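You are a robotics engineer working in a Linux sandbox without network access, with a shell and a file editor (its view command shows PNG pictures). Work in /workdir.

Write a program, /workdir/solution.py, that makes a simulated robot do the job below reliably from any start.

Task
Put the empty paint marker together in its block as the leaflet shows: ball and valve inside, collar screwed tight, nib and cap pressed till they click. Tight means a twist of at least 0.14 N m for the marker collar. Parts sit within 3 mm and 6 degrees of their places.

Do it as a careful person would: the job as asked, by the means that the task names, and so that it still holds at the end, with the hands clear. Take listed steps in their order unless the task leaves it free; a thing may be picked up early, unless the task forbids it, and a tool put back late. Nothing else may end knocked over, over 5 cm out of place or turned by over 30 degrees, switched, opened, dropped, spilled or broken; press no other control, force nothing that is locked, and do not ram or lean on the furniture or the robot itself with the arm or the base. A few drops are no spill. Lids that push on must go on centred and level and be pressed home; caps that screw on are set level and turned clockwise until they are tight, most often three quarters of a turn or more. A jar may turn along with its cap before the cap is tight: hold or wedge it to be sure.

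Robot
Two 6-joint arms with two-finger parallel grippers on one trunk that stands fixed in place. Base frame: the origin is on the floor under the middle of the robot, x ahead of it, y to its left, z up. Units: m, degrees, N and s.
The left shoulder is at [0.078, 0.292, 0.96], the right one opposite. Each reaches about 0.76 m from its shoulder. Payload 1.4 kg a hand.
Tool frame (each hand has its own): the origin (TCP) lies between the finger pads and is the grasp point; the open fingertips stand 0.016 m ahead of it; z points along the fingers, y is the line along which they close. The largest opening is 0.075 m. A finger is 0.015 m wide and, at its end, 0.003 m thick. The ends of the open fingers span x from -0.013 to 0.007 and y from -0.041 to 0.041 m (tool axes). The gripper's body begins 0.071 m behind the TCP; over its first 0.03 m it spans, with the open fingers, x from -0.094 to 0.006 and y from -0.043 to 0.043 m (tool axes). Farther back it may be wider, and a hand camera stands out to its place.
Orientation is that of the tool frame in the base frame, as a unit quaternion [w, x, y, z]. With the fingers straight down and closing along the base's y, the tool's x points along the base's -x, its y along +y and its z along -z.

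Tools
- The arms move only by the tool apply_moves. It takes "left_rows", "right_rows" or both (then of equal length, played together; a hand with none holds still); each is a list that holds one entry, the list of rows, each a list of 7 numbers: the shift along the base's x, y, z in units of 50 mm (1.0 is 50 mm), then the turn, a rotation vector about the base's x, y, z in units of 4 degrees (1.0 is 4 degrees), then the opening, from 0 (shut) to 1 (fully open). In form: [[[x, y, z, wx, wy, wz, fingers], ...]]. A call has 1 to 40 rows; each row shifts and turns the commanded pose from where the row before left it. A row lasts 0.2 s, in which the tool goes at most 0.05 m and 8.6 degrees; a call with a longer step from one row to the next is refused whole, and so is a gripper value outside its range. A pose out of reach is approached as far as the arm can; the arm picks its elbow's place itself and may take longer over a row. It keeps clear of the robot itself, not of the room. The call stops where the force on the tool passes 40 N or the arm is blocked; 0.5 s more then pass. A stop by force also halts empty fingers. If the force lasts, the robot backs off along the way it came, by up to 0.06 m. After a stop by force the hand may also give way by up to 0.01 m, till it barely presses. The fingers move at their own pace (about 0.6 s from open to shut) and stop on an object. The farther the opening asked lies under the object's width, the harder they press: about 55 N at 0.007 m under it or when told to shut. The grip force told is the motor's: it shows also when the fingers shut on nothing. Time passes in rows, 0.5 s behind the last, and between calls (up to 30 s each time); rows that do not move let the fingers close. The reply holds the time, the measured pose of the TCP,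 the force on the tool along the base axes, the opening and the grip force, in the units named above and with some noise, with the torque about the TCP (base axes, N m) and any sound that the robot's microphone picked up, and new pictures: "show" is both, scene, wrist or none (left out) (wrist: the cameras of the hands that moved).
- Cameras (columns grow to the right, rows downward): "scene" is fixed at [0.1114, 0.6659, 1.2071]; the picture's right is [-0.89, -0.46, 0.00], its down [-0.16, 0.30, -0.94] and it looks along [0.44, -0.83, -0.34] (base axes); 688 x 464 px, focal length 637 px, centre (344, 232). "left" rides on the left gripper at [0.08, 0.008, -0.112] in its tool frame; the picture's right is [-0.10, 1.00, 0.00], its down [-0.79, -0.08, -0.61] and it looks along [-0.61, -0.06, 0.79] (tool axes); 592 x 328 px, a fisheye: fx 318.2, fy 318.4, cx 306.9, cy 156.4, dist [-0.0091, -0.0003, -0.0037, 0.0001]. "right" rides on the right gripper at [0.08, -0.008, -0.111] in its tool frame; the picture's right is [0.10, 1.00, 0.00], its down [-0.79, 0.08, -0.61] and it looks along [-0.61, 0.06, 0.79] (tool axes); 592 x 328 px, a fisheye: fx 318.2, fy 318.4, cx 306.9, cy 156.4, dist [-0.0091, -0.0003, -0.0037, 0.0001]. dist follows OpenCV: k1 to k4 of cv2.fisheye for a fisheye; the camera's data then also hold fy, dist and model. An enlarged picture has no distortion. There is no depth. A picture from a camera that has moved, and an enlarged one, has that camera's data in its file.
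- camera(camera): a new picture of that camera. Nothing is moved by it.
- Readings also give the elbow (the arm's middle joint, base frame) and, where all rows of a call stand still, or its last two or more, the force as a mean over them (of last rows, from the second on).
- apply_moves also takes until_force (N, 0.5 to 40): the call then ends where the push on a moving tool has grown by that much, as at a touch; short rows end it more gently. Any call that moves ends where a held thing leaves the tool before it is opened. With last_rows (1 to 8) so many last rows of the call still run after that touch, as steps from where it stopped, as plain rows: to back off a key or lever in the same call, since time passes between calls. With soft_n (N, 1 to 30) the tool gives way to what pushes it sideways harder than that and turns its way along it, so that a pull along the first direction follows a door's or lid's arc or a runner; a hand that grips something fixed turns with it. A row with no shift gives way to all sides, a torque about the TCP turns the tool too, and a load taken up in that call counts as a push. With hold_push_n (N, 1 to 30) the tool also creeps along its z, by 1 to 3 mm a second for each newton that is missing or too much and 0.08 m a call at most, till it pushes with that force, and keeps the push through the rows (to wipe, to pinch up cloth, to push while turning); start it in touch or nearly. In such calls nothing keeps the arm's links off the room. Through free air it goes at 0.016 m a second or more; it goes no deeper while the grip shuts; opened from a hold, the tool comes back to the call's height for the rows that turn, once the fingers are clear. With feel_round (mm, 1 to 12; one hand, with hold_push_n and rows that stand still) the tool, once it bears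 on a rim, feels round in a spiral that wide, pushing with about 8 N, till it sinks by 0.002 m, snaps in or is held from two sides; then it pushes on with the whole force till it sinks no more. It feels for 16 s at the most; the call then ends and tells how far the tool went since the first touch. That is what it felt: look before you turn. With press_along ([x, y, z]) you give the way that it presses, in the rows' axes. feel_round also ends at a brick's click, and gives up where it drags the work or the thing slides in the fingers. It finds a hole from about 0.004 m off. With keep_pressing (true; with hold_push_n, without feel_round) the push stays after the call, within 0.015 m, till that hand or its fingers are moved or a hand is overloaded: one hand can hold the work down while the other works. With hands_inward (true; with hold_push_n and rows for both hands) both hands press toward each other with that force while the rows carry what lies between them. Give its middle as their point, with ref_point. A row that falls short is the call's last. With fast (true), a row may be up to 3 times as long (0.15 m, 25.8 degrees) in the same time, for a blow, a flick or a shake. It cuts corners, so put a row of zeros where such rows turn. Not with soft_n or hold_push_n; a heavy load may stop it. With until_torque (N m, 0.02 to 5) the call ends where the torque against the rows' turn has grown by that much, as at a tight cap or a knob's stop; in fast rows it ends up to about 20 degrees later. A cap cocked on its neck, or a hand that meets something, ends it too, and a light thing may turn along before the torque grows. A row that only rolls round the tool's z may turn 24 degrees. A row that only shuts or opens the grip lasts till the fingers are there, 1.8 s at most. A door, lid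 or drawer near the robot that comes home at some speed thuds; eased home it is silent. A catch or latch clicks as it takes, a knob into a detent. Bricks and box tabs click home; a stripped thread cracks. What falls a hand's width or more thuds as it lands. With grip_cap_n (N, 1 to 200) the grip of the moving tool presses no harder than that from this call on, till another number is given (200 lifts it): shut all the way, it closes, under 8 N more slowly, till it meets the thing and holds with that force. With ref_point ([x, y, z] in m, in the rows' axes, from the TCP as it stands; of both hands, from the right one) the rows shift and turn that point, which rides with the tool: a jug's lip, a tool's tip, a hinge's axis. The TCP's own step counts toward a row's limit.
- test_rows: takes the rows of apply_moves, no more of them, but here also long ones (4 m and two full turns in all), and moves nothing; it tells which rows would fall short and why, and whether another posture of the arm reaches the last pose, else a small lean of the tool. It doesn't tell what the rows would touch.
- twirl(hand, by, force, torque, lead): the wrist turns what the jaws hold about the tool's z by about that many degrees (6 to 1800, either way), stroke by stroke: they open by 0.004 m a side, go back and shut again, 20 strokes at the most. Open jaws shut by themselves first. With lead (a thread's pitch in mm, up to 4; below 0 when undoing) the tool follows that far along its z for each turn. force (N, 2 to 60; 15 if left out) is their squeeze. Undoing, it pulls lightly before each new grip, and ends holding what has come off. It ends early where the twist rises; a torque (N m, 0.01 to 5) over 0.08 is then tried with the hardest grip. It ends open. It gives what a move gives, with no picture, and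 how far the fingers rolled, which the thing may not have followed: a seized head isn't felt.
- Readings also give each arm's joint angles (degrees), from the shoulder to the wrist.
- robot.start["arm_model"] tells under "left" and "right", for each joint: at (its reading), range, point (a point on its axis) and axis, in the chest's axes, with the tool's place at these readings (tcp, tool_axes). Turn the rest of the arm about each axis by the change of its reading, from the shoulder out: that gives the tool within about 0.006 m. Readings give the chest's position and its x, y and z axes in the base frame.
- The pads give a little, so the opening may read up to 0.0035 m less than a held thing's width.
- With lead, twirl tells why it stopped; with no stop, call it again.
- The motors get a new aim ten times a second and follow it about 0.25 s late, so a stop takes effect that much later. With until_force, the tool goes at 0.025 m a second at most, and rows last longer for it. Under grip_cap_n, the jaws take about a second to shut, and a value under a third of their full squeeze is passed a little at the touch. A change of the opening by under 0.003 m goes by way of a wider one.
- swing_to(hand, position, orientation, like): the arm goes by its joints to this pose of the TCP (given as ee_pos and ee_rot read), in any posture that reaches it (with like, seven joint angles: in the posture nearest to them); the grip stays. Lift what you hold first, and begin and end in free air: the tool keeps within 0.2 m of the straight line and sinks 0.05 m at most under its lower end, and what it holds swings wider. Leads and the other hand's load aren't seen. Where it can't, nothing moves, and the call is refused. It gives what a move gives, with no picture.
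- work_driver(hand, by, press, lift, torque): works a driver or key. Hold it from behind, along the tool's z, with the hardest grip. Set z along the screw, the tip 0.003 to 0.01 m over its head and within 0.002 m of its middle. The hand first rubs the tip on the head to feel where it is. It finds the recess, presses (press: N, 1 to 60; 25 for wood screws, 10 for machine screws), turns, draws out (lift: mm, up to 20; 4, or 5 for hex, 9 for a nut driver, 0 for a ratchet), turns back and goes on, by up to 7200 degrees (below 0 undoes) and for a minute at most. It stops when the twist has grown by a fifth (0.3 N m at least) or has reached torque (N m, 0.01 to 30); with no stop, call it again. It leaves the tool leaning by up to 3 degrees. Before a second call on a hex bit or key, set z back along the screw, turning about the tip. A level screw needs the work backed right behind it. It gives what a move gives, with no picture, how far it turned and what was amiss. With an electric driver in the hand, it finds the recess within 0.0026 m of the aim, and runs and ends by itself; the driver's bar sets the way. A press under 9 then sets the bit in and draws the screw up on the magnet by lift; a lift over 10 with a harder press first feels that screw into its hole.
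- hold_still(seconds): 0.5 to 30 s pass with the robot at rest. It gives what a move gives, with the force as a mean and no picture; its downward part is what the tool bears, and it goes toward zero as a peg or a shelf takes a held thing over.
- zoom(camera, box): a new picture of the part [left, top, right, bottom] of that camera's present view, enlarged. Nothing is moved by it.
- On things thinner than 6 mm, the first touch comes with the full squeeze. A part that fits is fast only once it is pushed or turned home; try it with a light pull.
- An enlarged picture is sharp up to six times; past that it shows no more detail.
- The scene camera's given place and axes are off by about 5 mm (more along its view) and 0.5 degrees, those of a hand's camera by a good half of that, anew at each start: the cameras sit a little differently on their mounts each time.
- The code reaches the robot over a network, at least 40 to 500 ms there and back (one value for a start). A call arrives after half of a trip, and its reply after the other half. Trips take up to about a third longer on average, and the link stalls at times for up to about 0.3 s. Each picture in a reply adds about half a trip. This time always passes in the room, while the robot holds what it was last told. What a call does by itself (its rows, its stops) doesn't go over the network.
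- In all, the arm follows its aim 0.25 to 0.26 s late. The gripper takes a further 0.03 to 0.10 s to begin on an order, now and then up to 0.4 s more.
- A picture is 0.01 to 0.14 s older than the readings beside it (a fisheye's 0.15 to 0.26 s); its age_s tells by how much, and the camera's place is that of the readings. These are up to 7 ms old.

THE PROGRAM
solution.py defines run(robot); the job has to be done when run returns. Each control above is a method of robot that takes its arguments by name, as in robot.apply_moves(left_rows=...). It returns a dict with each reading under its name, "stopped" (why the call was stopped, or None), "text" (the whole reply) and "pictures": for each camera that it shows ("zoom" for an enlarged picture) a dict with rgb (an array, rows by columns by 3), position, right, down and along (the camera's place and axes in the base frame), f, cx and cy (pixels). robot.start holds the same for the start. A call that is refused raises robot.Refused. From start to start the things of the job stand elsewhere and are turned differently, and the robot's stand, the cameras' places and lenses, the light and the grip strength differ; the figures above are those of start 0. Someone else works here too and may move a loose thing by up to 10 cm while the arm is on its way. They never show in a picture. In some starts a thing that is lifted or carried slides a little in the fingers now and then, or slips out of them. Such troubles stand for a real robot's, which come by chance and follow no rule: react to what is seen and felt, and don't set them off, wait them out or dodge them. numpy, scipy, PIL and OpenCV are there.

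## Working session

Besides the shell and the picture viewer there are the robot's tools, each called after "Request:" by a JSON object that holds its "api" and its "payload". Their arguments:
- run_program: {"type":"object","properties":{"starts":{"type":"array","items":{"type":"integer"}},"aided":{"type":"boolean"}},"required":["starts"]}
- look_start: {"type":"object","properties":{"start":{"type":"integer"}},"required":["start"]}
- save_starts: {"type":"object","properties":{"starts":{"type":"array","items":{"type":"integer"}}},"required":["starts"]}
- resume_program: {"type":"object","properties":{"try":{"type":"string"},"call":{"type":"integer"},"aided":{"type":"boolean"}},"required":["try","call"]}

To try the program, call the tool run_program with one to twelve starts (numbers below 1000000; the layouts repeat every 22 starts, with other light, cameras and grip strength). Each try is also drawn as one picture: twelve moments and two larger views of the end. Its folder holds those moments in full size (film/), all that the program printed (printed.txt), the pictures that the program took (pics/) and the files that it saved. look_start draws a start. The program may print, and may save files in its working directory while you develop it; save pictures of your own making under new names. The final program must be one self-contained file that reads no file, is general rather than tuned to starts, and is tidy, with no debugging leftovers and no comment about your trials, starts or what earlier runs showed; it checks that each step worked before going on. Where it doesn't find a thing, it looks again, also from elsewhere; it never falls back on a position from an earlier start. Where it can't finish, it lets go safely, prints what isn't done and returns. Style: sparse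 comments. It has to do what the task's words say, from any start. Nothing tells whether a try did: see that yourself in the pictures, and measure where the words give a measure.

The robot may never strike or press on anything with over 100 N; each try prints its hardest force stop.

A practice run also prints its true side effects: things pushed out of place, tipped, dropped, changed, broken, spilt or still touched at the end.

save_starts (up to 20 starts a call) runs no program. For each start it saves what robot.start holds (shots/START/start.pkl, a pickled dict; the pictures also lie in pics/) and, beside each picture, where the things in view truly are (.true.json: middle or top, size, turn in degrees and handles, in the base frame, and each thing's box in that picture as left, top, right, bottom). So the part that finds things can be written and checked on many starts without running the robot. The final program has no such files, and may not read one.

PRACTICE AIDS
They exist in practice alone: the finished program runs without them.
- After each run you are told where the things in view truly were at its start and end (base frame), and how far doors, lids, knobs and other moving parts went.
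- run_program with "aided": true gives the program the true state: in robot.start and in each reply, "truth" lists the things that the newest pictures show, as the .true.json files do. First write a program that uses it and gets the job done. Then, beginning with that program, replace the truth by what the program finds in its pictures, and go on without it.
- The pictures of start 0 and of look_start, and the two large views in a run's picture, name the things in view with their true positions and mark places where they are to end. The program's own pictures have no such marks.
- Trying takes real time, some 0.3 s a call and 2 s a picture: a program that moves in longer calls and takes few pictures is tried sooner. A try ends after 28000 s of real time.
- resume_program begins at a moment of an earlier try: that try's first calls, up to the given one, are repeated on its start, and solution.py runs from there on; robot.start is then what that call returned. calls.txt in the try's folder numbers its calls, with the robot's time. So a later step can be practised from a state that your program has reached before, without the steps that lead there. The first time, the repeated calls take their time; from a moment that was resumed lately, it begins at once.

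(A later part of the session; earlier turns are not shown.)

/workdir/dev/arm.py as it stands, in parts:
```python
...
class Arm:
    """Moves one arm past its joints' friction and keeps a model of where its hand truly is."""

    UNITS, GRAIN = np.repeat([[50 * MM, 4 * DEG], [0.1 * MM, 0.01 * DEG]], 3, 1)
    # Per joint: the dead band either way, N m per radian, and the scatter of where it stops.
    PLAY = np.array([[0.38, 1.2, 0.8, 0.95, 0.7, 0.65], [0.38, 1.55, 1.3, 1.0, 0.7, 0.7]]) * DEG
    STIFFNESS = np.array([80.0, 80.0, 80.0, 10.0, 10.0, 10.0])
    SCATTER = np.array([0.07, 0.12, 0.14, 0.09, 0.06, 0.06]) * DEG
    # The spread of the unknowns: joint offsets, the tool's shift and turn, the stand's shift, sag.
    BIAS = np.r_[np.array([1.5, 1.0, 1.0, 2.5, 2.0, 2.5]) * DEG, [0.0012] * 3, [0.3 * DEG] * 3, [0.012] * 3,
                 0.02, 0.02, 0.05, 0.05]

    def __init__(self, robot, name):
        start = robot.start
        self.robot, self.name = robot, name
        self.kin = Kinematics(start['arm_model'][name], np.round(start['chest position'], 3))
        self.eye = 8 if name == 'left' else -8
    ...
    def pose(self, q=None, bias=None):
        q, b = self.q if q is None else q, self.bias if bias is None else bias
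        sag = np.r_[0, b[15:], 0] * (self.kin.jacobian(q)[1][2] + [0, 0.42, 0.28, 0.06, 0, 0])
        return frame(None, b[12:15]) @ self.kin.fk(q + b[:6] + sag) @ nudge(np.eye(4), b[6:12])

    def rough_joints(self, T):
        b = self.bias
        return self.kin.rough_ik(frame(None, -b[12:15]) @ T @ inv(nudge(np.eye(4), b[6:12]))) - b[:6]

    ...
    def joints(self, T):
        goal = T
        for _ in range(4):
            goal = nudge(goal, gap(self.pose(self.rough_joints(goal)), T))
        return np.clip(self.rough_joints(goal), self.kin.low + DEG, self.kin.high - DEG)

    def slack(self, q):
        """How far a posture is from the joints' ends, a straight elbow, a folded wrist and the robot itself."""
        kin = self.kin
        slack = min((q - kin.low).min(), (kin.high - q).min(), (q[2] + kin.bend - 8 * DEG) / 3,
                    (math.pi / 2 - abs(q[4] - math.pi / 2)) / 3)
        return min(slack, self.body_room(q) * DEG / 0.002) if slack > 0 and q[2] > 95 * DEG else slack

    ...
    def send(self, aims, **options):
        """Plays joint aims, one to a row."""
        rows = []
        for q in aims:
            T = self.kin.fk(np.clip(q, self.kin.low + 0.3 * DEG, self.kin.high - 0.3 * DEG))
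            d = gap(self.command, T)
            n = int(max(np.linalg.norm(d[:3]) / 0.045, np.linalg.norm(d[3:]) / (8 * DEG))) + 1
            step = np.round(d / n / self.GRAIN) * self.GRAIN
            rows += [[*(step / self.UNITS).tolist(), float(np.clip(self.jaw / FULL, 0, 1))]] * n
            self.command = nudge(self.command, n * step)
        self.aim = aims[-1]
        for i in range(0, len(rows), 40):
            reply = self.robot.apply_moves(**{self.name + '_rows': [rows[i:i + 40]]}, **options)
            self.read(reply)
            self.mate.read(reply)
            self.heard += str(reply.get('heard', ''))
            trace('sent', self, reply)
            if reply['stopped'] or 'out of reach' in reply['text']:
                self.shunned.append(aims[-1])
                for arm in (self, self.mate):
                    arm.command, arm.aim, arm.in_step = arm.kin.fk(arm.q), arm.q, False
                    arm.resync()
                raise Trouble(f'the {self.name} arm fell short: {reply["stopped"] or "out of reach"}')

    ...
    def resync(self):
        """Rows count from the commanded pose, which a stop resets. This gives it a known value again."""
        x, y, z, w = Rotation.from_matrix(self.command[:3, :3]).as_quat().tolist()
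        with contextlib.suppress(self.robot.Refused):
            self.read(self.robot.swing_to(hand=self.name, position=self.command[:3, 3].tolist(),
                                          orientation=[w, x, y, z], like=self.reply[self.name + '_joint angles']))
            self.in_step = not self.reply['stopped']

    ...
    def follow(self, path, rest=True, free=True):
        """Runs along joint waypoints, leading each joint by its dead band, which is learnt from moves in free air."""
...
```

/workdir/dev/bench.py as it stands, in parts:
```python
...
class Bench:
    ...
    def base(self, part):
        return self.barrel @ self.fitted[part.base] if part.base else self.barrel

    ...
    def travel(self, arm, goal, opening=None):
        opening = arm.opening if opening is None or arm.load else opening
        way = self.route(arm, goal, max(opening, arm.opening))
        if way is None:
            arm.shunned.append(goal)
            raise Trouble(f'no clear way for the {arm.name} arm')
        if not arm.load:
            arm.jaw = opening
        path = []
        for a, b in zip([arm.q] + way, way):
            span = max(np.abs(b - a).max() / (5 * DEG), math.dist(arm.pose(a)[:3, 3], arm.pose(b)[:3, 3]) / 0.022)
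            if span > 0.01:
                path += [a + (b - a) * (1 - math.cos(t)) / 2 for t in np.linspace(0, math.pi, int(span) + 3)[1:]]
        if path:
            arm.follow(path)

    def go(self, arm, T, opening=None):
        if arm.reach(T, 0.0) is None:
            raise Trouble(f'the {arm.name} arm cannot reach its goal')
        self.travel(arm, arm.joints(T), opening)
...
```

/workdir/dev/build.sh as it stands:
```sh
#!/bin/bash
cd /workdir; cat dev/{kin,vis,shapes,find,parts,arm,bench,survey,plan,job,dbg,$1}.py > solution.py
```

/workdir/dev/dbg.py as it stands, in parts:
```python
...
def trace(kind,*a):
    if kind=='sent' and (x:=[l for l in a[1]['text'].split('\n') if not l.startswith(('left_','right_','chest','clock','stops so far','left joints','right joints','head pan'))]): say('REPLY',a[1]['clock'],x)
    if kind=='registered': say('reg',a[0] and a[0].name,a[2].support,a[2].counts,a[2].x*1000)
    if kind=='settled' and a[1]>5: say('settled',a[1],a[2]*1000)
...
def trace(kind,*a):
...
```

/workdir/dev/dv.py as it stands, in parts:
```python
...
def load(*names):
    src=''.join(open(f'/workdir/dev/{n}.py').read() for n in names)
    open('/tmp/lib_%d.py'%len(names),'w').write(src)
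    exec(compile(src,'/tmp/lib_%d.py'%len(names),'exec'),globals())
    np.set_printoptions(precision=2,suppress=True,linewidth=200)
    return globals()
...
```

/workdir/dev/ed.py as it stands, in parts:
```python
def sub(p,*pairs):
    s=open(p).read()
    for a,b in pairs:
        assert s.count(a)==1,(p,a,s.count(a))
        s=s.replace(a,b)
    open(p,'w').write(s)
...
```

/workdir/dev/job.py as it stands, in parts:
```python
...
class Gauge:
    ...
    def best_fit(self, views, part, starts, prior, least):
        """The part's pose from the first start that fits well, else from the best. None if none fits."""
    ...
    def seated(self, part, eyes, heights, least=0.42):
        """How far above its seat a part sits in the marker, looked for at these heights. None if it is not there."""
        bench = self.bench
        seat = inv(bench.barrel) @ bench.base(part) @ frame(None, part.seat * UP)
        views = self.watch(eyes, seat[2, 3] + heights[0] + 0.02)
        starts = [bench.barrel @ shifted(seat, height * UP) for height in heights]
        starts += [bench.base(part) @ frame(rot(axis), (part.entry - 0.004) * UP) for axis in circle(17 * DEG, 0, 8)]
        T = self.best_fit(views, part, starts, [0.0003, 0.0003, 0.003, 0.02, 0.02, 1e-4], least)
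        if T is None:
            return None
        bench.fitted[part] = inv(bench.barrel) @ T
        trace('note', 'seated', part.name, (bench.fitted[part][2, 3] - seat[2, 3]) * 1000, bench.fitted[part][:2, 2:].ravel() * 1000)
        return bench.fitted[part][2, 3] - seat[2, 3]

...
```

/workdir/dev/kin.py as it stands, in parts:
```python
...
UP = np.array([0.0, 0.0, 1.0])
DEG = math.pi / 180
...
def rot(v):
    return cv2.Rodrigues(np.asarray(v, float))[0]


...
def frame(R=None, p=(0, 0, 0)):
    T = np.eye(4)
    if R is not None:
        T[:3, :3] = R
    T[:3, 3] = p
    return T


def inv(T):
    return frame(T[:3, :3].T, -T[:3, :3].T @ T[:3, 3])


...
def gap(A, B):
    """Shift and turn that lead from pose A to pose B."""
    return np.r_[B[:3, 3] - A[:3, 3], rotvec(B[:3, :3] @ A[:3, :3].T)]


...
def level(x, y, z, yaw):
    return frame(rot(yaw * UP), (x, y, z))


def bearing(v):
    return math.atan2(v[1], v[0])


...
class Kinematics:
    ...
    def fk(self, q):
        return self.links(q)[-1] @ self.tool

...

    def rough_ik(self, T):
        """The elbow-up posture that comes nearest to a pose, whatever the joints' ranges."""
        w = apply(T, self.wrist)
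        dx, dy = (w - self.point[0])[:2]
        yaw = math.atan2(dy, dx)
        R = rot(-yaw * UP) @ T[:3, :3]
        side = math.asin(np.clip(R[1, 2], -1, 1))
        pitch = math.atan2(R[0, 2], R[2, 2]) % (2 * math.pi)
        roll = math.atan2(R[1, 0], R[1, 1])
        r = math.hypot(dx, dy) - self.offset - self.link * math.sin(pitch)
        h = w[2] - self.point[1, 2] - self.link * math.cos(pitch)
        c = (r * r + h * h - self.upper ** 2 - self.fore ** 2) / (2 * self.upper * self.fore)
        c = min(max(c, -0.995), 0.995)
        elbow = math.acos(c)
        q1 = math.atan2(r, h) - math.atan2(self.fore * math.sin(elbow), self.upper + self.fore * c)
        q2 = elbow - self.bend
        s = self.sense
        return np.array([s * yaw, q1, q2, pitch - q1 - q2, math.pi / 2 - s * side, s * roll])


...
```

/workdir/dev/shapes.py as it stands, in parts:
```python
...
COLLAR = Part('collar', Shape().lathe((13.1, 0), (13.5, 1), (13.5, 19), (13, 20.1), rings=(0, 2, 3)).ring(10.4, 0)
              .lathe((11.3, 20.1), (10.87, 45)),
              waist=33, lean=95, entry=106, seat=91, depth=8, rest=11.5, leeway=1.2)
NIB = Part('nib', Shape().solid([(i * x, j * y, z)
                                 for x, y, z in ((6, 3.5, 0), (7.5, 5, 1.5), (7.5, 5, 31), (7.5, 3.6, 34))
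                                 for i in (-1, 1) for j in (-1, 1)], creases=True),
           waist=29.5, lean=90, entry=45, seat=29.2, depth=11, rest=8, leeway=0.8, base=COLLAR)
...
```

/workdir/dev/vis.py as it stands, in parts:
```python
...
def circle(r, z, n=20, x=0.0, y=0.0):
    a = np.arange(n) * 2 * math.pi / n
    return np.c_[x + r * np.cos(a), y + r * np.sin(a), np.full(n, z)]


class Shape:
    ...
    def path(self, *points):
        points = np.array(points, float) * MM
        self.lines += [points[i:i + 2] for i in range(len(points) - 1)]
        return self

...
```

```bash
cd /workdir && python - <<'EOF'
import pickle,glob,numpy as np
np.set_printoptions(precision=1,suppress=True,linewidth=200)
S=pickle.load(open('runs/054_start224/sent.pkl','rb'))
last={}
for i,(n,q,aim,t,J) in enumerate(S):
    if n in last and np.abs(q-last[n])[:5].max()>np.radians(25) and not (i+1<len(S) and S[i+1][0]==n and np.allclose(S[i+1][2],aim)): print(i,n,J[:3]@(q-aim)*1000,np.degrees(J[3:]@(q-aim)),np.degrees(aim))
    last[n]=q
EOF
```

```text
2 left [-0.7  0.8 -2.4] [0.3 0.7 0.2] [35.5 21.1 63.  81.6 90.3  1.2]
3 left [-1.2  1.4  0.9] [ 0.5 -0.3  0.2] [-8.   4.9 79.8 69.9 90.  -0. ]
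4 right [-0.7  0.5 -1.3] [ 0.3  0.7 -0.1] [35.4 21.1 62.8 81.7 90.2  1. ]
5 right [-1.  -1.9  0. ] [-0.5  0.2  0.1] [-8.   4.9 79.8 70.  89.9 -0. ]
10 left [-0.4  1.2 -0.3] [0.6 0.3 0.2] [-8.   5.  79.8 70.  90.  -0. ]
15 right [-2.  -0.6 -0.3] [-0.3  0.1  0.1] [-8.   5.  79.8 70.  89.9  0. ]
16 left [-3.5  0.4 -0.2] [0.1 0.8 0.1] [  5.5  37.1  63.1  71.6  81.3 -33.1]
17 left [ 1.  -2.2  2.1] [-0.4 -0.2  0.1] [ 42.3  51.   44.2  69.3 104.1  37. ]
18 left [-2.8  0.7 -4.3] [ 0.4  0.9 -0.3] [ 33.   35.3  88.4  32.9 110.4  35.9]
19 left [-1.5 -0.2 -4.3] [0.3 0.7 0. ] [ 13.6  31.7  94.5  29.   69.2 -33.2]
20 left [-0.6 -1.3 -0. ] [-0.   0.2 -0.2] [-8.   4.8 80.  69.8 90.  -0. ]
21 right [0.8 0.9 4.7] [ 0.2 -0.3  0. ] [ 52.4  55.1  44.4  47.8 103.   20.1]
22 right [-2.2 -0.1 -2.8] [-0.4  0.6 -0.1] [ 27.4  49.8  40.5  75.7  87.4 -14.1]
23 right [-0.1 -0.8 -0.8] [-0.1  0.1 -0.1] [ 31.   50.5  61.6  39.1  71.3 -30.5]
24 right [-1.   0.1  0.8] [0.2 0.1 0.1] [ 47.4  53.8  55.7  41.9 111.5  35.8]
25 right [-0.7  0.5 -0.4] [ 0.  -0.   0.1] [-8.   5.  79.8 70.  90.  -0. ]
26 left [-1.7  0.1  0.4] [0.1 0.1 0.1] [  4.3  55.6  57.3  49.4  77.  -29. ]
47 left [-1.4  0.1  1.6] [-0.1 -0.3 -0.1] [-8.   4.7 79.9 69.7 90.  -0. ]
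48 left [-0.2  0.7 -0.1] [-0.2 -0.1  0.1] [ 25.6  52.9  57.5  60.6  82.3 -28.4]
50 left [-3.3  1.7 -2.9] [0.4 0.6 0.1] [ 27.4  28.5 106.6   8.9  97.1   9.7]
57 left [-2.2  0.4 -1.9] [ 0.2  0.6 -0.3] [23.  38.3 73.3 31.6 94.   5.4]
58 right [ 0.6 -1.1 -0.9] [ 0.1  0.3 -0.3] [ 30.9  23.1 106.5  -1.8  72.7 -11.4]
73 left [-1.1  0.2  1.4] [ 0.1 -0.1 -0. ] [-8.   4.9 79.8 69.9 90.1 -0. ]
74 right [-1.4 -0.3 -0.8] [0.1 0.2 0. ] [-8.   5.  79.8 70.  90.  -0. ]
75 left [-0.2 -0.1 -1.6] [-0.2  0.   0.2] [ 20.6  41.4  75.5  63.1  87.1 -27.2]
76 left [-1.7  0.6 -1.5] [ 0.3  0.5 -0. ] [ 23.9  22.2 122.1   7.2 100.7  17.6]
99 left [ 0.6 -1.4  1.2] [-0.  -0.3 -0.3] [-8.   5.1 79.5 70.1 90.2  0. ]
100 left [ 0.2  0.1 -1.2] [-0.1  0.2 -0.1] [  9.3  43.2 122.6 -56.   51.9 -11.1]
106 right [ 0.5 -0.1  4.5] [ 0.1 -0.5 -0.1] [ 24.6  68.   37.8  22.7  21.  -34.7]
116 right [ -0.4  -2.7 -14.3] [-0.7  1.1  0.8] [ 25.7  57.3  68.3 -13.3  30.6 -19.2]
123 right [1.7 0.  2.1] [-0.1 -0.2 -0.3] [ 24.3  68.6  44.2  15.   20.5 -34.8]
128 right [  0.2  -1.8 -17.5] [-1.8  1.3  0.5] [ 35.1  44.2  99.  -44.5  77.9   1. ]
131 right [1.6 0.1 2.4] [-0.  -0.3 -0.5] [ 24.3  68.4  45.   13.9  20.3 -34.1]
135 right [ -0.  -2. -17.] [-1.9  1.   0.8] [ 35.1  44.2  99.1 -44.7  77.8   1.2]
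138 right [2.8 0.4 7.1] [ 0.1 -0.8 -0.5] [ 24.2  68.4  45.3  13.4  20.1 -33.9]
149 right [ -0.1  -1.5 -15.5] [-1.6  0.9  0.7] [ 35.   44.2  99.3 -45.   77.7   1.1]
154 right [  1.6  -0.9 -11.9] [-1.3  0.6  1.1] [ 35.1  43.9  99.2 -44.2  77.8   0.8]
159 right [ -0.2  -1.9 -19.1] [-2.   1.3  0.8] [ 35.   44.1  99.1 -44.4  77.7   0.9]
162 right [ 1.4 -0.6  4.1] [ 0.1 -0.3 -0.4] [ 24.1  68.7  44.6  14.7  20.1 -34.6]
165 right [  0.7  -1.4 -16.7] [-1.6  1.1  0.9] [ 35.   44.1  99.3 -44.8  77.7   1.1]
170 right [  0.   -1.8 -15.7] [-1.7  1.   1. ] [ 34.9  44.1  99.4 -44.9  77.7   1.1]
175 right [  0.3  -2.4 -16.8] [-1.8  1.   0.5] [ 35.   44.   99.5 -45.   77.7   1. ]
180 right [  1.   -1.3 -13.9] [-1.6  0.7  0.6] [ 34.9  43.9  99.7 -45.   77.6   1.1]
185 right [  0.7  -2.  -15.2] [-1.7  1.   0.8] [ 34.9  43.9  99.8 -45.   77.7   1.1]
188 right [ 0.4 -1.3 -4.5] [-0.4  0.5 -0.2] [ 24.1  68.1  46.2  13.4  19.9 -34.3]
191 right [  0.9  -1.6 -13.8] [-1.1  0.9  1. ] [ 34.9  43.9  99.7 -45.   77.6   1. ]
196 right [  0.2  -2.2 -15.9] [-1.8  1.   0.6] [ 34.9  43.8  99.6 -44.7  77.7   1. ]
201 right [  0.9  -1.3 -13.9] [-1.5  0.9  0.9] [ 34.9  43.8  99.8 -45.1  77.6   1. ]
206 right [  0.3  -1.5 -15. ] [-1.7  0.9  0.9] [ 34.8  43.8  99.6 -44.6  77.5   1.1]
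211 right [  0.5  -2.  -15.6] [-1.7  1.1  1. ] [ 34.9  43.8  99.9 -45.2  77.6   1.1]
214 right [ 0.4 -0.3  0.3] [-0.2  0.1 -0.2] [ 24.   67.9  46.5  13.2  19.8 -34.3]
217 right [  0.4  -0.6 -15.1] [-1.7  1.1  0.7] [ 34.8  43.8  99.8 -44.9  77.5   1.1]
222 right [  0.2  -1.7 -15.7] [-1.8  1.2  1. ] [ 34.8  43.8  99.8 -45.   77.6   1. ]
227 right [  0.4  -1.3 -14.8] [-1.5  1.   0.5] [ 34.8  43.8  99.9 -45.   77.6   0.9]
283 left [-1.9 -0.9  1.3] [-0.2 -0.2  0. ] [-8.   5.  79.7 70.1 90.1  0. ]
284 right [-3.2  0.9  2.6] [ 0.1 -0.3 -0.3] [-8.   5.  79.9 70.  89.8 -0.2]
285 left [-1.2  0.6 -4.8] [0.1 0.5 0.1] [24.  27.8 79.9 41.9 90.2  1.1]
286 left [-1.6  1.6  0.2] [ 0.6  0.3 -0. ] [-8.   5.  79.7 70.1 90.1 -0. ]
287 left [-3.6  1.1 -2.1] [-0.   0.9  0. ] [23.8 45.4 38.1 76.2 89.7  1.2]
288 left [-1.3  2.1  0.3] [0.5 0.3 0.1] [-8.   5.1 79.6 70.  90.2  0. ]
289 right [ 2.4  2.5 -1.3] [ 0.5 -0.5 -0.4] [40.  45.8 67.3 54.8 99.1 33.4]
291 right [-2.5  0.7  4.7] [-0.3 -0.7  0.1] [-8.   5.1 79.8 70.1 89.9 -0.2]
292 left [-3.7  1.9 -5.6] [0.4 0.8 0.4] [ 33.   32.  104.4   8.3  78.  -13.5]
303 left [ 0.5 -0.5 -1.5] [-0.1  0.2 -0.2] [21.2 38.  65.  40.7 83.3 -6.9]
304 right [-0.6  0.8 -3.7] [-0.1  0.3  0.2] [ 32.8  27.3  82.2  27.9  76.7 -12.9]
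315 left [-1.7 -0.1  0.5] [-0.2  0.1 -0.3] [-8.   4.8 79.8 69.8 90.1  0. ]
316 right [-1.4 -0.1  0.5] [-0.  -0.1  0. ] [-8.   5.1 79.8 70.1 89.9 -0.1]
317 left [-0.1  1.   1.3] [-0.2 -0.1  0.1] [21.6 50.9 41.9 60.6 84.9 -7.3]
328 left [-1.  -0.8  0.6] [-0.   0.   0.1] [-7.9  5.1 79.6 70.  90.1  0. ]
329 left [-4.   0.7  1.5] [0.2 0.7 0.1] [ 12.7  63.1  37.   80.1  86.3 -40.8]
330 left [-2.6  0.7 -4.6] [0.1 1.  0.1] [ 13.3  40.2  80.3  42.5 102.3  32.2]
331 left [-4.8  0.6 -3.1] [0.  0.9 0.2] [  8.1  24.5 110.5   8.8  85.3  -5.8]
344 left [-0.7  0.1 -2.4] [0.1 0.5 0.1] [23.4 38.3 59.9 45.6 94.7  6.2]
345 right [ 0.4 -0.9  1.5] [-0.2 -0.2 -0. ] [ 23.1  47.   59.6  39.2  46.5 -43.7]
362 left [-2.7  0.1  1.2] [ 0.1  0.  -0.1] [-8.   4.8 79.8 69.8 90.1 -0.1]
363 right [-2.3  0.1 -0.7] [-0.1  0.4  0.1] [-8.   5.1 79.9 70.  89.9 -0. ]
364 left [-1.2 -0.5 -1.1] [-0.2  0.1  0. ] [ 24.4  53.2  38.3  64.  100.9  21.2]
381 left [-2.7 -0.5 -0.2] [ 0.1  0.2 -0.2] [-8.   5.1 79.7 69.9 90.1 -0.1]
```

```bash
cd /workdir && cp -r dev dev_bak_062 && python - <<'EOF'
import sys; sys.path.insert(0,'dev')
from ed import sub
sub('dev/kin.py',('''    def rough_ik(self, T):''','''    def folded(self, q, least):
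        """The same posture, drawn in toward the shoulder till the elbow is bent by at least that much."""
        shares = np.array([0, -self.fore, self.fore + self.upper, -self.upper, 0, 0]) / (self.fore + self.upper)
        return q + max(least - self.bend - q[2], 0) * shares

    def rough_ik(self, T):'''))
sub('dev/arm.py',
('''    # The spread of the unknowns:''','''    # With its elbow any straighter than this, the arm wanders off its aim.
    LEAST_BEND = 14.8 * DEG
    # The spread of the unknowns:'''),
('''        return np.clip(self.rough_joints(goal), self.kin.low + DEG, self.kin.high - DEG)''',
'''        q = self.kin.folded(self.rough_joints(goal), self.LEAST_BEND + self.PLAY[1, 2])
        return np.clip(q, self.kin.low + DEG, self.kin.high - DEG)'''),
('''(q[2] + kin.bend - 8 * DEG) / 3,''','''(q[2] + kin.bend - self.LEAST_BEND) / 2.3,'''),
('''            T = self.kin.fk(np.clip(q, self.kin.low + 0.3 * DEG, self.kin.high - 0.3 * DEG))''',
'''            q = self.kin.folded(q, self.LEAST_BEND)
            T = self.kin.fk(np.clip(q, self.kin.low + 0.3 * DEG, self.kin.high - 0.3 * DEG))'''))
sub('dev/bench.py',('''        if path:
            arm.follow(path)
''','''        if path:
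            arm.follow(path)
        if math.dist(arm.pose()[:3, 3], arm.pose(goal)[:3, 3]) > 0.018:
            trace('note', 'ASTRAY', gap(arm.pose(), arm.pose(goal)) * 1000)
            arm.resync()
'''))
sub('dev/job.py',('''        starts += [bench.base(part) @ frame(rot(axis), (part.entry - 0.004) * UP) for axis in circle(17 * DEG, 0, 8)]
        T = self.best_fit(views, part, starts, [0.0003, 0.0003, 0.003, 0.02, 0.02, 1e-4], least)
        if T is None:
            return None
        bench.fitted[part] = inv(bench.barrel) @ T
''','''        starts += [starts[0] @ level(0, 0, 0.002, yaw * DEG) for yaw in range(20, 180, 20) if part is NIB]
        starts += [bench.base(part) @ frame(rot(axis), (part.entry - 0.004) * UP) for axis in circle(17 * DEG, 0, 8)]
        prior = [0.0003, 0.0003, 0.003, 0.02, 0.02, 0.1 if part is NIB else 1e-4]
        T = self.best_fit(views, part, starts, prior, least)
        if T is None:
            return None
        T = bench.fitted[part] = inv(bench.barrel) @ T
        if part is NIB and T[2, 3] < COLLAR.seat + NIB.entry - 0.005:
            bench.fitted[COLLAR] = level(0, 0, COLLAR.seat, bearing(T[:3, 0]))
'''),('''        return bench.fitted[part][2, 3] - seat[2, 3]''','''        return T[2, 3] - seat[2, 3]'''))
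EOF
sed -n '/def joints/,/def slack/p' dev/arm.py; ls dev/*.py | tr '\n' ' '; cat dev/sum.sh; cat dev/margins.py
```

```text
    def joints(self, T):
        goal = T
        for _ in range(4):
            goal = nudge(goal, gap(self.pose(self.rough_joints(goal)), T))
        q = self.kin.folded(self.rough_joints(goal), self.LEAST_BEND + self.PLAY[1, 2])
        return np.clip(q, self.kin.low + DEG, self.kin.high - DEG)

    def slack(self, q):
dev/a1.py dev/a2.py dev/a3.py dev/a4.py dev/a5.py dev/a6.py dev/a7.py dev/arm.py dev/around.py dev/b1.py dev/b2.py dev/b3.py dev/b4.py dev/b5.py dev/b6.py dev/b7.py dev/bench.py dev/dbg.py dev/dips.py dev/dv.py dev/e1.py dev/e10.py dev/e11.py dev/e12.py dev/e13.py dev/e14.py dev/e15.py dev/e16.py dev/e17.py dev/e18.py dev/e19.py dev/e2.py dev/e20.py dev/e21.py dev/e3.py dev/e4.py dev/e5.py dev/e6.py dev/e7.py dev/e8.py dev/e9.py dev/ed.py dev/final.py dev/final_051.py dev/final_057.py dev/find.py dev/home.py dev/job.py dev/kin.py dev/low.py dev/main.py dev/margins.py dev/mont.py dev/parts.py dev/plan.py dev/presses.py dev/replay.py dev/sent.py dev/shapes.py dev/show.py dev/survey.py dev/t1.py dev/t10.py dev/t11.py dev/t12.py dev/t13.py dev/t14.py dev/t15.py dev/t16.py dev/t17.py dev/t18.py dev/t19.py dev/t2.py dev/t20.py dev/t21.py dev/t22.py dev/t23.py dev/t24.py dev/t25.py dev/t26.py dev/t27.py dev/t28.py dev/t29.py dev/t3.py dev/t30.py dev/t31.py dev/t32.py dev/t4.py dev/t5.py dev/t6.py dev/t7.py dev/t8.py dev/t9.py dev/t_nib.py dev/vis.py #!/bin/bash
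cd /workdir; date; for d in $(ls -d runs/$1_* | sort -t t -k3 -n); do echo "== ${d#runs/} $(grep -E '^REPLY' $d/log.txt | grep -v "\]'\]$" | sed -E "s/REPLY ([0-9]+)\.[0-9] /\1/; s/heard: //; s/'//g" | cut -c1-120 | xargs -d'\n') $(grep -E '^(FAILED|DONE)' $d/log.txt)"; grep -A1 -E "^TROUBLE" $d/log.txt | grep ^TROUBLE | sed "s/'attempt', 'install', 'g', //; s/'//g" | uniq -c | cut -c5-170; grep -A30 CRASH $d/log.txt | tail -8; done
import glob,collections,re,sys,numpy as np
D=collections.defaultdict(list)
def arr(s): return np.fromstring(s.replace(',',' '),sep=' ')
for r in sys.argv[1:]:
  for d in sorted(glob.glob(f'/workdir/runs/{r}_*')):
    n=d.split('start')[1]
    if n=='1004': continue
    for l in open(d+'/log.txt'):
        w=l.split(); B=re.findall(r'\[([^\[\]]*)\]',l)
        if w[0] in('peek','slot','barrel'): D[w[0]].append((float(w[1]),n))
        if w[0]=='leaflet' and float(w[2])>.65: D[w[0]].append((float(w[2]),n))
        if w[0]=='review': D['review '+w[1]].append((float(w[2]),n))
        if w[0]=='inspect':
            v=arr(B[0]) if B[0] else [0,0]; D['insp score '+w[1]].append((v[0],n)); D['insp sup '+w[1]].append((v[1],n))
            if len(B)>1: D['insp lead '+w[1]].append((v[0]-arr(B[1])[0],n))
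        if w[0]=='fit' and w[2]=='recheck': D['recheck'].append((float(w[-2]),n))
        elif w[0]=='fit': s,c=arr(B[1]),arr(B[2]); D['fit '+w[2]].append((s@c/(c.sum()+10),n))
for k,v in sorted(D.items()): print(k,len(v),' '.join('%.2f(%s)'%x for x in sorted(v)[:5]))
```

```bash
cd /workdir && dev/build.sh e15 && python -m py_compile solution.py
```

```text
(no output)
```

Request:
{"api": "run_program", "payload": {"starts": [257,29,51,61,2006,2009,30015,1005,64,227]}}

```text
start 257: the program ran to its end; ended at 968 s after 637 calls; force stops 0; side effects: none; picture: runs/063_start257/film.png
truly, at the start (base frame, m): marker valve middle [0.579, 0.135, 0.775], turned -46.0 degrees; marker collar middle [0.459, -0.088, 0.753], turned 89.0 degrees; felt nib middle [0.465, 0.001, 0.757], turned -19.0 degrees; jumbo marker cap middle [0.524, -0.301, 0.753], turned -173.0 degrees; empty marker barrel middle [0.56, -0.06, 0.81], turned -90.0 degrees; marker filling board middle [0.56, -0.06, 0.767], turned -90.0 degrees
truly, at the end (base frame, m): marker valve middle [0.556, -0.055, 0.857], turned -63.0 degrees; marker collar middle [0.556, -0.055, 0.871], turned 15.0 degrees; felt nib middle [0.556, -0.055, 0.895], turned 15.0 degrees; jumbo marker cap middle [0.556, -0.055, 0.893], turned -45.0 degrees; empty marker barrel middle [0.556, -0.055, 0.81], turned -94.0 degrees

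start 29: the program ran to its end; ended at 1005 s after 686 calls; force stops 0; side effects: none; picture: runs/063_start29/film.png
truly, at the start (base frame, m): marker valve middle [0.53, 0.067, 0.775], turned 54.0 degrees; marker collar middle [0.515, -0.253, 0.78], turned -168.0 degrees; felt nib middle [0.471, -0.091, 0.757], turned -169.0 degrees; jumbo marker cap middle [0.514, -0.189, 0.782], turned 21.0 degrees
truly, at the end (base frame, m): marker valve middle [0.559, -0.061, 0.857], turned 41.0 degrees; marker collar middle [0.559, -0.06, 0.871], turned -129.0 degrees; felt nib middle [0.559, -0.06, 0.895], turned -130.0 degrees; jumbo marker cap middle [0.559, -0.06, 0.893], turned 27.0 degrees; empty marker barrel middle [0.559, -0.06, 0.81], turned -86.0 degrees

start 51: the program ran to its end; ended at 964 s after 653 calls; force stops 0; side effects: none; picture: runs/063_start51/film.png
truly, at the start (base frame, m): mixing ball middle [0.613, 0.117, 0.763], turned -166.0 degrees; marker valve middle [0.53, 0.067, 0.775], turned 54.0 degrees; marker collar middle [0.515, -0.253, 0.78], turned -168.0 degrees; felt nib middle [0.471, -0.091, 0.757], turned -169.0 degrees; jumbo marker cap middle [0.514, -0.189, 0.782], turned 21.0 degrees
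truly, at the end (base frame, m): marker valve middle [0.558, -0.058, 0.857], turned 30.0 degrees; marker collar middle [0.557, -0.058, 0.871], turned -152.0 degrees; felt nib middle [0.557, -0.058, 0.895], turned -152.0 degrees; jumbo marker cap middle [0.557, -0.058, 0.893], turned 42.0 degrees; empty marker barrel middle [0.557, -0.058, 0.81], turned -90.0 degrees

start 61: the program ran to its end; ended at 996 s after 654 calls; force stops 0; side effects: none; picture: runs/063_start61/film.png
truly, at the start (base frame, m): mixing ball middle [0.463, -0.151, 0.763], turned -123.0 degrees; marker valve middle [0.466, 0.036, 0.775], turned 27.0 degrees; marker collar middle [0.458, -0.094, 0.78], turned -164.0 degrees; felt nib middle [0.5, -0.002, 0.775], turned 168.0 degrees; jumbo marker cap middle [0.54, -0.128, 0.782], turned -92.0 degrees; empty marker barrel middle [0.51, 0.04, 0.81], turned -90.0 degrees; marker filling board middle [0.51, 0.04, 0.767], turned -90.0 degrees
truly, at the end (base frame, m): marker valve middle [0.511, 0.042, 0.857], turned -3.0 degrees; marker collar middle [0.51, 0.042, 0.871], turned -150.0 degrees; felt nib middle [0.51, 0.042, 0.895], turned 31.0 degrees; jumbo marker cap middle [0.51, 0.042, 0.893], turned -74.0 degrees; empty marker barrel middle [0.51, 0.042, 0.81], turned -92.0 degrees

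start 2006: the program ran to its end; ended at 973 s after 714 calls; force stops 0; side effects: none; picture: runs/063_start2006/film.png
truly, at the start (base frame, m): mixing ball middle [0.602, 0.24, 0.763], turned 14.0 degrees; marker valve middle [0.503, 0.086, 0.775], turned -130.0 degrees; marker collar middle [0.454, 0.164, 0.753], turned 99.0 degrees; felt nib middle [0.456, -0.006, 0.757], turned 130.0 degrees; jumbo marker cap middle [0.528, 0.223, 0.782], turned 150.0 degrees; empty marker barrel middle [0.56, 0.09, 0.81], turned -90.0 degrees; marker filling board middle [0.56, 0.09, 0.767], turned -90.0 degrees
truly, at the end (base frame, m): marker valve middle [0.557, 0.088, 0.857], turned -121.0 degrees; marker collar middle [0.557, 0.088, 0.871], turned -21.0 degrees; felt nib middle [0.557, 0.088, 0.895], turned 157.0 degrees; jumbo marker cap middle [0.557, 0.088, 0.893], turned 138.0 degrees; empty marker barrel middle [0.557, 0.089, 0.81], turned -91.0 degrees; marker filling board middle [0.558, 0.088, 0.767], turned -90.0 degrees; paint marker leaflet middle [0.753, 0.229, 0.873], turned -88.0 degrees

start 2009: the program ran to its end; ended at 1087 s after 753 calls; force stops 0; side effects: none; picture: runs/063_start2009/film.png
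truly, at the start (base frame, m): marker valve middle [0.53, 0.067, 0.775], turned 54.0 degrees; marker collar middle [0.515, -0.253, 0.78], turned -168.0 degrees; felt nib middle [0.471, -0.091, 0.757], turned -169.0 degrees; jumbo marker cap middle [0.514, -0.189, 0.782], turned 21.0 degrees
truly, at the end (base frame, m): marker valve middle [0.56, -0.058, 0.857], turned -127.0 degrees; marker collar middle [0.56, -0.059, 0.871], turned -153.0 degrees; felt nib middle [0.56, -0.059, 0.895], turned -153.0 degrees; jumbo marker cap middle [0.56, -0.059, 0.893], turned 35.0 degrees; empty marker barrel middle [0.56, -0.059, 0.81], turned -98.0 degrees

start 30015: the program ran to its end; ended at 1153 s after 817 calls; force stops 0; side effects: none; picture: runs/063_start30015/film.png
truly, at the start (base frame, m): mixing ball middle [0.613, 0.117, 0.763], turned -166.0 degrees; marker valve middle [0.53, 0.067, 0.775], turned 54.0 degrees; marker collar middle [0.515, -0.253, 0.78], turned -168.0 degrees; felt nib middle [0.471, -0.091, 0.757], turned -169.0 degrees; jumbo marker cap middle [0.514, -0.189, 0.782], turned 21.0 degrees
truly, at the end (base frame, m): marker valve middle [0.562, -0.064, 0.857], turned 28.0 degrees; marker collar middle [0.561, -0.064, 0.871], turned -152.0 degrees; felt nib middle [0.561, -0.064, 0.895], turned -153.0 degrees; jumbo marker cap middle [0.561, -0.064, 0.893], turned 36.0 degrees; empty marker barrel middle [0.561, -0.064, 0.81], turned -92.0 degrees

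start 1005: the program ran to its end; ended at 1072 s after 713 calls; force stops 0; side effects: none; picture: runs/063_start1005/film.png
truly, at the start (base frame, m): marker valve middle [0.579, 0.135, 0.775], turned -46.0 degrees; marker collar middle [0.459, -0.088, 0.753], turned 89.0 degrees; felt nib middle [0.465, 0.001, 0.757], turned -19.0 degrees; jumbo marker cap middle [0.524, -0.301, 0.753], turned -173.0 degrees; empty marker barrel middle [0.56, -0.06, 0.81], turned -90.0 degrees; marker filling board middle [0.56, -0.06, 0.767], turned -90.0 degrees
truly, at the end (base frame, m): marker valve middle [0.586, -0.046, 0.857], turned -81.0 degrees; marker collar middle [0.586, -0.046, 0.871], turned 4.0 degrees; felt nib middle [0.586, -0.046, 0.895], turned 4.0 degrees; jumbo marker cap middle [0.524, -0.301, 0.753], turned -173.0 degrees; empty marker barrel middle [0.586, -0.046, 0.81], turned -109.0 degrees
the right arm fell short: out of reach
the slot in the collar is not seen
the slot in the collar is not seen
the slot in the collar is not seen
the slot in the collar is not seen
the slot in the collar is not seen
FAILED nib

start 64: the program ran to its end; ended at 985 s after 705 calls; force stops 0; side effects: none; picture: runs/063_start64/film.png
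truly, at the start (base frame, m): marker valve middle [0.513, -0.043, 0.757], turned 60.0 degrees; marker collar middle [0.595, -0.105, 0.78], turned 40.0 degrees; felt nib middle [0.363, 0.049, 0.757], turned -135.0 degrees; jumbo marker cap middle [0.527, 0.214, 0.754], turned -50.0 degrees; empty marker barrel middle [0.509, 0.071, 0.81], turned -45.0 degrees; marker filling board middle [0.509, 0.071, 0.767], turned -45.0 degrees; paint marker leaflet middle [0.617, 0.31, 0.873], turned -49.0 degrees
truly, at the end (base frame, m): marker valve middle [0.51, 0.071, 0.857], turned 75.0 degrees; marker collar middle [0.509, 0.071, 0.871], turned 71.0 degrees; felt nib middle [0.509, 0.071, 0.895], turned -109.0 degrees; jumbo marker cap middle [0.509, 0.071, 0.893], turned -165.0 degrees; paint marker leaflet middle [0.617, 0.31, 0.873], turned -49.0 degrees; empty marker barrel middle [0.509, 0.071, 0.81], turned -44.0 degrees; marker filling board middle [0.509, 0.071, 0.767], turned -45.0 degrees

start 227: the program ran to its end; ended at 999 s after 701 calls; force stops 0; side effects: none; picture: runs/063_start227/film.png
truly, at the start (base frame, m): marker valve middle [0.53, 0.067, 0.775], turned 54.0 degrees; marker collar middle [0.515, -0.253, 0.78], turned -168.0 degrees; felt nib middle [0.471, -0.091, 0.757], turned -169.0 degrees; jumbo marker cap middle [0.514, -0.189, 0.782], turned 21.0 degrees
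truly, at the end (base frame, m): marker valve middle [0.559, -0.061, 0.857], turned 33.0 degrees; marker collar middle [0.559, -0.061, 0.871], turned -133.0 degrees; felt nib middle [0.559, -0.061, 0.895], turned -133.0 degrees; jumbo marker cap middle [0.559, -0.061, 0.893], turned 38.0 degrees; empty marker barrel middle [0.559, -0.061, 0.81], turned -89.0 degrees
```

```bash
cd /workdir && dev/sum.sh 063; grep -c ASTRAY runs/063_*/log.txt | tr '\n' ' '; L=runs/063_start1005/log.txt; n=$(grep -n "CHECKPOINT 2scr" $L | head -1 | cut -d: -f1); sed -n "$n,\$p" $L | grep -v "^twist\|^swing\|^collar grip" | cut -c1-170 | head -150
```

```text
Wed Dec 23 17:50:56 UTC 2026
== 063_start29 183[thud] 873[snap] 993[snap] DONE True
== 063_start51 164[thud] 808[snap] 952[snap] DONE True
== 063_start61 168[thud] 855[snap] 984[snap] DONE True
== 063_start64 180[thud] 783[snap] 973[snap] DONE True
== 063_start227 173[thud] 847[snap] 986[snap] DONE True
== 063_start257 167[thud] 804[snap] 956[snap] DONE True
== 063_start1005 176[thud] 905[snap] 917[right hand out of reach, approached as far as the arm can: row 15 (row 15: joint 4, 6 at its end (1 is at the should FAILED nib
  1 TROUBLE the right arm fell short: out of reach [attempt, g, install, g, press, glide, sweep, follow, send]
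  5 TROUBLE the slot in the collar is not seen [attempt, g, install, put_in]
== 063_start2006 157[thud] 849[snap] 962[snap] DONE True
== 063_start2009 159[thud] 956[snap] 1075[snap] DONE True
== 063_start30015 162[thud] 1014[snap] 1141[snap] DONE True
runs/063_start1005/log.txt:0 runs/063_start2006/log.txt:0 runs/063_start2009/log.txt:0 runs/063_start227/log.txt:0 runs/063_start257/log.txt:0 runs/063_start29/log.txt:0 runs/063_start30015/log.txt:0 runs/063_start51/log.txt:0 runs/063_start61/log.txt:0 runs/063_start64/log.txt:0 CHECKPOINT 2scr1 308
track [-0.15 -0.26  0.    0.   -0.   -0.41] (0.8715911669495557, 0.7059152806811368)
review cap 0.9063015543583036
review nib 0.8210434257129102
reg left [0.] [0.] [0. 0. 0. 0. 0. 0.]
fit 17 collar [-0.44  1.36  2.6  -0.84 -0.06  0.  ] [0.81] [236.]
followed 6.633729693325735 [  0.33   0.89 100.23   1.3    6.74  -0.04]
idle [0.09 0.11 0.1  0.09 0.08 0.05 0.09 0.08 0.03 0.06]
fit 18 collar [ 0.85  0.16 -0.96 -0.57 -0.05  0.  ] [0.79] [186.]
followed 5.671033483007543 [ 1.18  1.05 99.27 -8.63  5.95 -0.07]
end 0.1
fit 19 collar [-0.2  -0.13 -0.49  0.05  0.01  0.  ] [0.82] [187.]
followed 5.184206381843554 [ 0.98  0.92 98.78 -7.82  6.07 -0.07]
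end 0.08
fit 20 collar [ 0.12  0.3  -1.38 -0.19  0.04  0.  ] [0.82] [187.]
followed 3.7995267543467772 [  1.1    1.21  97.4  -11.23   6.81  -0.07]
end 0.1
fit 21 collar [ 0.53  1.15 -0.14  0.16 -0.11 -0.  ] [0.81] [188.]
followed 3.6580456391812346 [ 1.63  2.37 97.26 -8.36  4.86 -0.07]
settled 6 [-0.56  0.03 -0.15 -2.65  6.62 -6.17]
end 0.11
fit 22 collar [-1.21 -0.57 -0.81 -0.07 -0.04  0.  ] [0.82] [198.]
followed 2.8506055613814754 [ 0.42  1.8  96.45 -9.57  4.21 -0.08]
end 0.08
fit 23 collar [-0.41  0.04 -0.87  0.03  0.05 -0.  ] [0.82] [198.]
followed 1.9817105857807549 [ 0.02  1.83 95.58 -9.03  5.07 -0.07]
end 0.08
fit 24 collar [ 0.45  0.46 -0.81 -0.03 -0.08  0.  ] [0.82] [198.]
followed 1.1673097622599549 [ 0.46  2.29 94.77 -9.48  3.72 -0.08]
fit 25 collar [ 0.99  0.1  -0.45 -0.11  0.19  0.  ] [0.85] [197.]
followed 0.720378074014788 [  1.46   2.39  94.32 -11.42   7.11  -0.07]
fit 26 collar [ 0.13 -0.41  0.23  0.44  0.1  -0.  ] [0.83] [201.]
followed 0.9547050258949807 [ 1.59  1.98 94.55 -3.73  8.84 -0.03]
fit 27 collar [-1.34  1.91 -1.28 -0.24  0.17  0.  ] [0.84] [206.]
followed -0.3219951611651839 [ 0.25  3.89 93.28 -8.02 11.88 -0.04]
fit 28 collar [ 0.46  1.52 -0.5   0.01 -0.01  0.  ] [0.84] [206.]
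followed -0.8182888786181508 [ 0.71  5.41 92.78 -7.79 11.67 -0.04]
track [-1.02  3.8   0.    0.   -0.    0.54] (0.864495561185854, 0.7031186740140474)
review cap 0.9085591031912221
review nib 0.8215416336322472
watch [ 0.47 -0.24  0.    0.24 11.12 -0.  ] [0.81 0.61] [True, True]
fit 29 collar [-0.42 -0.09  0.18  0.11 -0.67 -0.  ] [0.82 0.73] [236. 118.]
seated collar 0.17603750076608526 [  2.1    0.09 -11.66  -0.42]
#### nib cpu 73
CHECKPOINT 3ins1 526
track [-0.02 -0.14  0.    0.   -0.   -0.39] (0.8671981260399232, 0.7020073926383241)
review cap 0.9085432374897999
review nib 0.8313220542652806
watch [ 0.67 -0.29 -0.    0.51  8.41  0.  ] [0.82 0.82] [True]
slot 0.966516815699827 19.37336794268133
inspect nib 2 [array([1.69, 0.75, 1.  ])]
cost 1.3498197127720968
pick nib right [-0.57  0.   -0.82  0.04] (0.010000000000000002, 0.026000000000000002, array([-0.02,  0.01,  0.06]))
fit 30 recheck [-0.5  -0.1   0.65  0.15  0.58 -0.32] 0.7544441859910143 0
fit 31 recheck [-0.24 -0.    0.33  0.03 -0.34  0.14] 0.7896241225148978 0
gripped nib 0.009
reg left [0.95] [111.] [ 0.03 -1.53  1.58 -4.34 -4.04 -6.81]
watch [ 0.05 -0.13  0.01  9.85  4.82 -0.  ] [0.51 0.46 0.   0.47 0.69 0.53] [True, True, True]
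fit 32 nib [-1.44  0.47 -0.28 -0.11  0.2   0.22] [0.75 0.76 0.75] [84. 72. 41.]
watch [ 0.35 -0.23  0.    7.16  1.73  0.  ] [0.67 0.44 0.55 0.47 0.71 0.57] [True, True, True]
fit 33 nib [-0.12  0.03  0.11  0.04  0.17 -0.08] [0.79 0.67 0.7 ] [81. 78. 41.]
aimed [-0.04 -0.27  1.62]
dip [-1.23 -0.67 -6.66]
lower [ -1.04   0.07 -12.14]
watch [ 0.69 -0.26 -0.01 -0.81 -3.41  0.  ] [0.   0.42 0.55 0.79 0.74 0.74] [True, True, True]
fit 34 nib [ 0.11  0.15  1.27 -0.05  0.03 -0.3 ] [0.61 0.61 0.65] [95. 85. 40.]
seated nib 1.2717842878748054 [-0.85 -0.15  0.45  0.12]
CHECKPOINT 3pre1 592
watch [-0.01  0.09  0.    1.56 17.99  0.  ] [0.72 0.75 0.72 0.44] [True, True]
fit 35 nib [  -1.09   -0.09    1.53   -1.23    1.05 -178.51] [0.68 0.52] [95. 40.]
seated nib 2.510985176437358 [  8.98   0.09 -22.05  -1.12]
REPLY 905.7 ['heard: snap']
REPLY 917.9 ['right hand out of reach, approached as far as the arm can: row 15 (row 15: joint 4, 6 at its end (1 is at the shoulder); short by 0.003 m and 8.0 degrees)']
TROUBLE the right arm fell short: out of reach ['attempt', 'g', 'install', 'g', 'press', 'glide', 'sweep', 'follow', 'send']
CHECKPOINT 3ins2 608
track [ 12.87  11.8    0.     0.     0.   -41.76] (0.6150172323594038, 0.6784294010823453)
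review cap 0.909757304071254
reg right [0.43] [223.] [-1.02 -0.29  0.4   1.75  3.2   1.02]
reg right [0.4] [13.] [-0.1   0.02 -0.16 -0.56  0.65  0.58]
reg None [0.44] [202.] [-0.08 -0.12  0.13 -0.06 -0.07 -0.11]
watch [ -0.27   0.16  -0.   -16.41 -33.64   0.  ] [0.26 0.16] [False, True]
unplaced 0.13915020224730545 [ 48. 216.] [-0.96  1.1   1.  ]
fit 36 nib [  0.31  -0.25   3.45   0.4    0.69 123.37] [0.32] [41.]
reg right [0.51] [143.] [-0.39  0.05  0.04  1.16  1.95  1.77]
reg right [0.29] [16.] [-0.23  0.05 -0.4  -0.9   1.76  0.71]
watch [-2.03  2.06 -0.   19.11 -0.88 -0.  ] [0.28 0.11] [False]
unplaced 0.1354089085057595 [ 53. 247.] [ 1.34  0.54 -1.71]
slot 0.19284007938812073 -61.80140447651648
reg left [0.47] [114.] [-0.28 -0.48 -0.39  0.23  1.29 -1.33]
reg left [0.28] [47.] [ 0.4   0.23  0.61 -1.09 -2.56  0.95]
watch [  0.42   1.71  -0.   -14.48   5.18  -0.  ] [0.33 0.26] [False]
unplaced 0.33857888753645704 [ 71. 181.] [ 2.6   1.18 -3.13]
slot -0.1173691407114403 3.6096615568055666
TROUBLE the slot in the collar is not seen ['attempt', 'g', 'install', 'put_in']
CHECKPOINT 3ins3 629
track [ 0.   -0.01 -0.   -0.    0.   -0.6 ] (0.6069855598198001, 0.6838906473321068)
review cap 0.9086330643804298
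reg right [0.46] [208.] [-1.99  1.38 -0.63  2.06  6.61  8.9 ]
reg right [0.37] [13.] [ 0.02  0.03  0.05 -0.26 -0.33  0.6 ]
reg None [0.45] [203.] [-0.09 -0.07 -0.07 -0.04  0.04  0.13]
watch [ -0.32   0.15  -0.   -13.93 -35.16   0.  ] [0.27 0.18] [False, True]
unplaced 0.14100621164725233 [ 52. 234.] [-1.31  0.07  2.62]
fit 37 nib [  0.35  -0.3    1.45  -0.2    0.87 123.65] [0.33] [41.]
reg right [0.49] [151.] [-0.14 -0.17  0.03  1.31  1.37 -0.23]
reg right [0.41] [21.] [ 0.03  0.16 -0.27 -0.27  0.55  0.9 ]
watch [ 0.06 -2.51 -0.    4.74  1.14 -0.  ] [0.15 0.18] [False]
unplaced 0.27038916403568225 [ 46. 151.] [ 2.64 -1.71 -3.04]
slot -0.02397589818047064 -12.309546366354992
reg left [0.47] [109.] [-0.1  -0.88 -0.37 -0.47 -0.5  -1.57]
reg left [0.32] [42.] [ 0.11 -0.27  0.59 -1.64 -2.22 -0.71]
watch [-1.32  2.67  0.   11.64  1.9   0.  ] [0.24 0.15] [False]
unplaced 0.15967250643178024 [ 78. 245.] [-1.17  2.01 -0.13]
slot 0.11342212589440935 -120.7567443149539
TROUBLE the slot in the collar is not seen ['attempt', 'g', 'install', 'put_in']
CHECKPOINT 3ins4 650
track [ 0.05  0.03 -0.   -0.    0.   -0.1 ] (0.6071867548007942, 0.6834987825956838)
review cap 0.9095813400953674
reg right [0.46] [220.] [-2.1   1.21 -0.81  3.16  8.4   8.59]
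reg right [0.34] [13.] [-0.1   0.04 -0.13 -0.76  0.49  1.02]
reg None [0.45] [203.] [-0.19 -0.04 -0.06 -0.04  0.02  0.11]
watch [ -0.13   0.2    0.   -21.71 -11.14  -0.  ] [0.18 0.16] [False, True]
unplaced 0.15115614822345044 [ 51. 218.] [1.62 1.1  1.54]
fit 38 nib [ -0.24   0.2   -0.    -0.4    2.43 124.66] [0.31] [39.]
reg right [0.52] [137.] [-0.2  -0.47  0.31  1.17  1.36  0.65]
reg right [0.3] [16.] [-0.03  0.03 -0.03 -0.29  0.04  0.53]
watch [ 0.6  -1.89 -0.    7.19 -8.1   0.  ] [0.16 0.18] [False]
unplaced 0.24910965769033055 [ 44. 150.] [ 1.55 -2.2  -1.39]
slot -0.01558392722032641 -128.76994167149655
reg left [0.51] [101.] [-0.06 -0.85 -0.1  -1.08 -1.02 -1.4 ]
reg left [0.32] [26.] [ 0.09 -0.51  0.95 -2.79 -3.8  -0.85]
watch [ 0.    0.28  0.   -2.62  0.67  0.  ] [0.26 0.13] [False]
unplaced 0.17587058480944245 [ 71. 245.] [0.39 1.39 0.52]
slot 0.19563580863175478 -63.56146356518094
TROUBLE the slot in the collar is not seen ['attempt', 'g', 'install', 'put_in']
CHECKPOINT 3ins5 671
track [-0.09  0.01 -0.    0.    0.   -0.07] (0.6019716069784855, 0.6837649485603178)
review cap 0.9097919248411104
reg right [0.48] [199.] [-2.05  1.35 -0.51  2.23  7.02  9.42]
reg right [0.39] [13.] [-0.03 -0.   -0.06 -0.08  0.29 -0.01]
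reg None [0.46] [203.] [-0.16  0.    0.01 -0.06  0.06  0.11]
watch [ -0.21   0.1   -0.   -14.07 -32.77   0.  ] [0.27 0.19] [False, True]
unplaced 0.1468210570977824 [ 53. 234.] [2.92 2.25 0.2 ]
fit 39 nib [  0.18  -0.17   0.58  -0.63   0.96 123.87] [0.35] [38.]
reg right [0.49] [148.] [-0.15  0.07  0.23  1.74  0.6   1.03]
reg right [0.37] [18.] [-0.19  0.43  0.02  0.24  0.03  1.88]
watch [-1.93  1.54  0.    7.95  4.23 -0.  ] [0.24 0.08] [False]
unplaced 0.13230741507441754 [ 57. 243.] [ 0.9   0.46 -3.97]
slot 0.3040406117287522 -86.18662595979576
reg left [0.48] [107.] [-0.03 -0.98 -0.25 -0.61 -1.35 -2.05]
reg left [0.34] [39.] [ 0.11 -0.38  0.71 -1.85 -2.79 -1.4 ]
```

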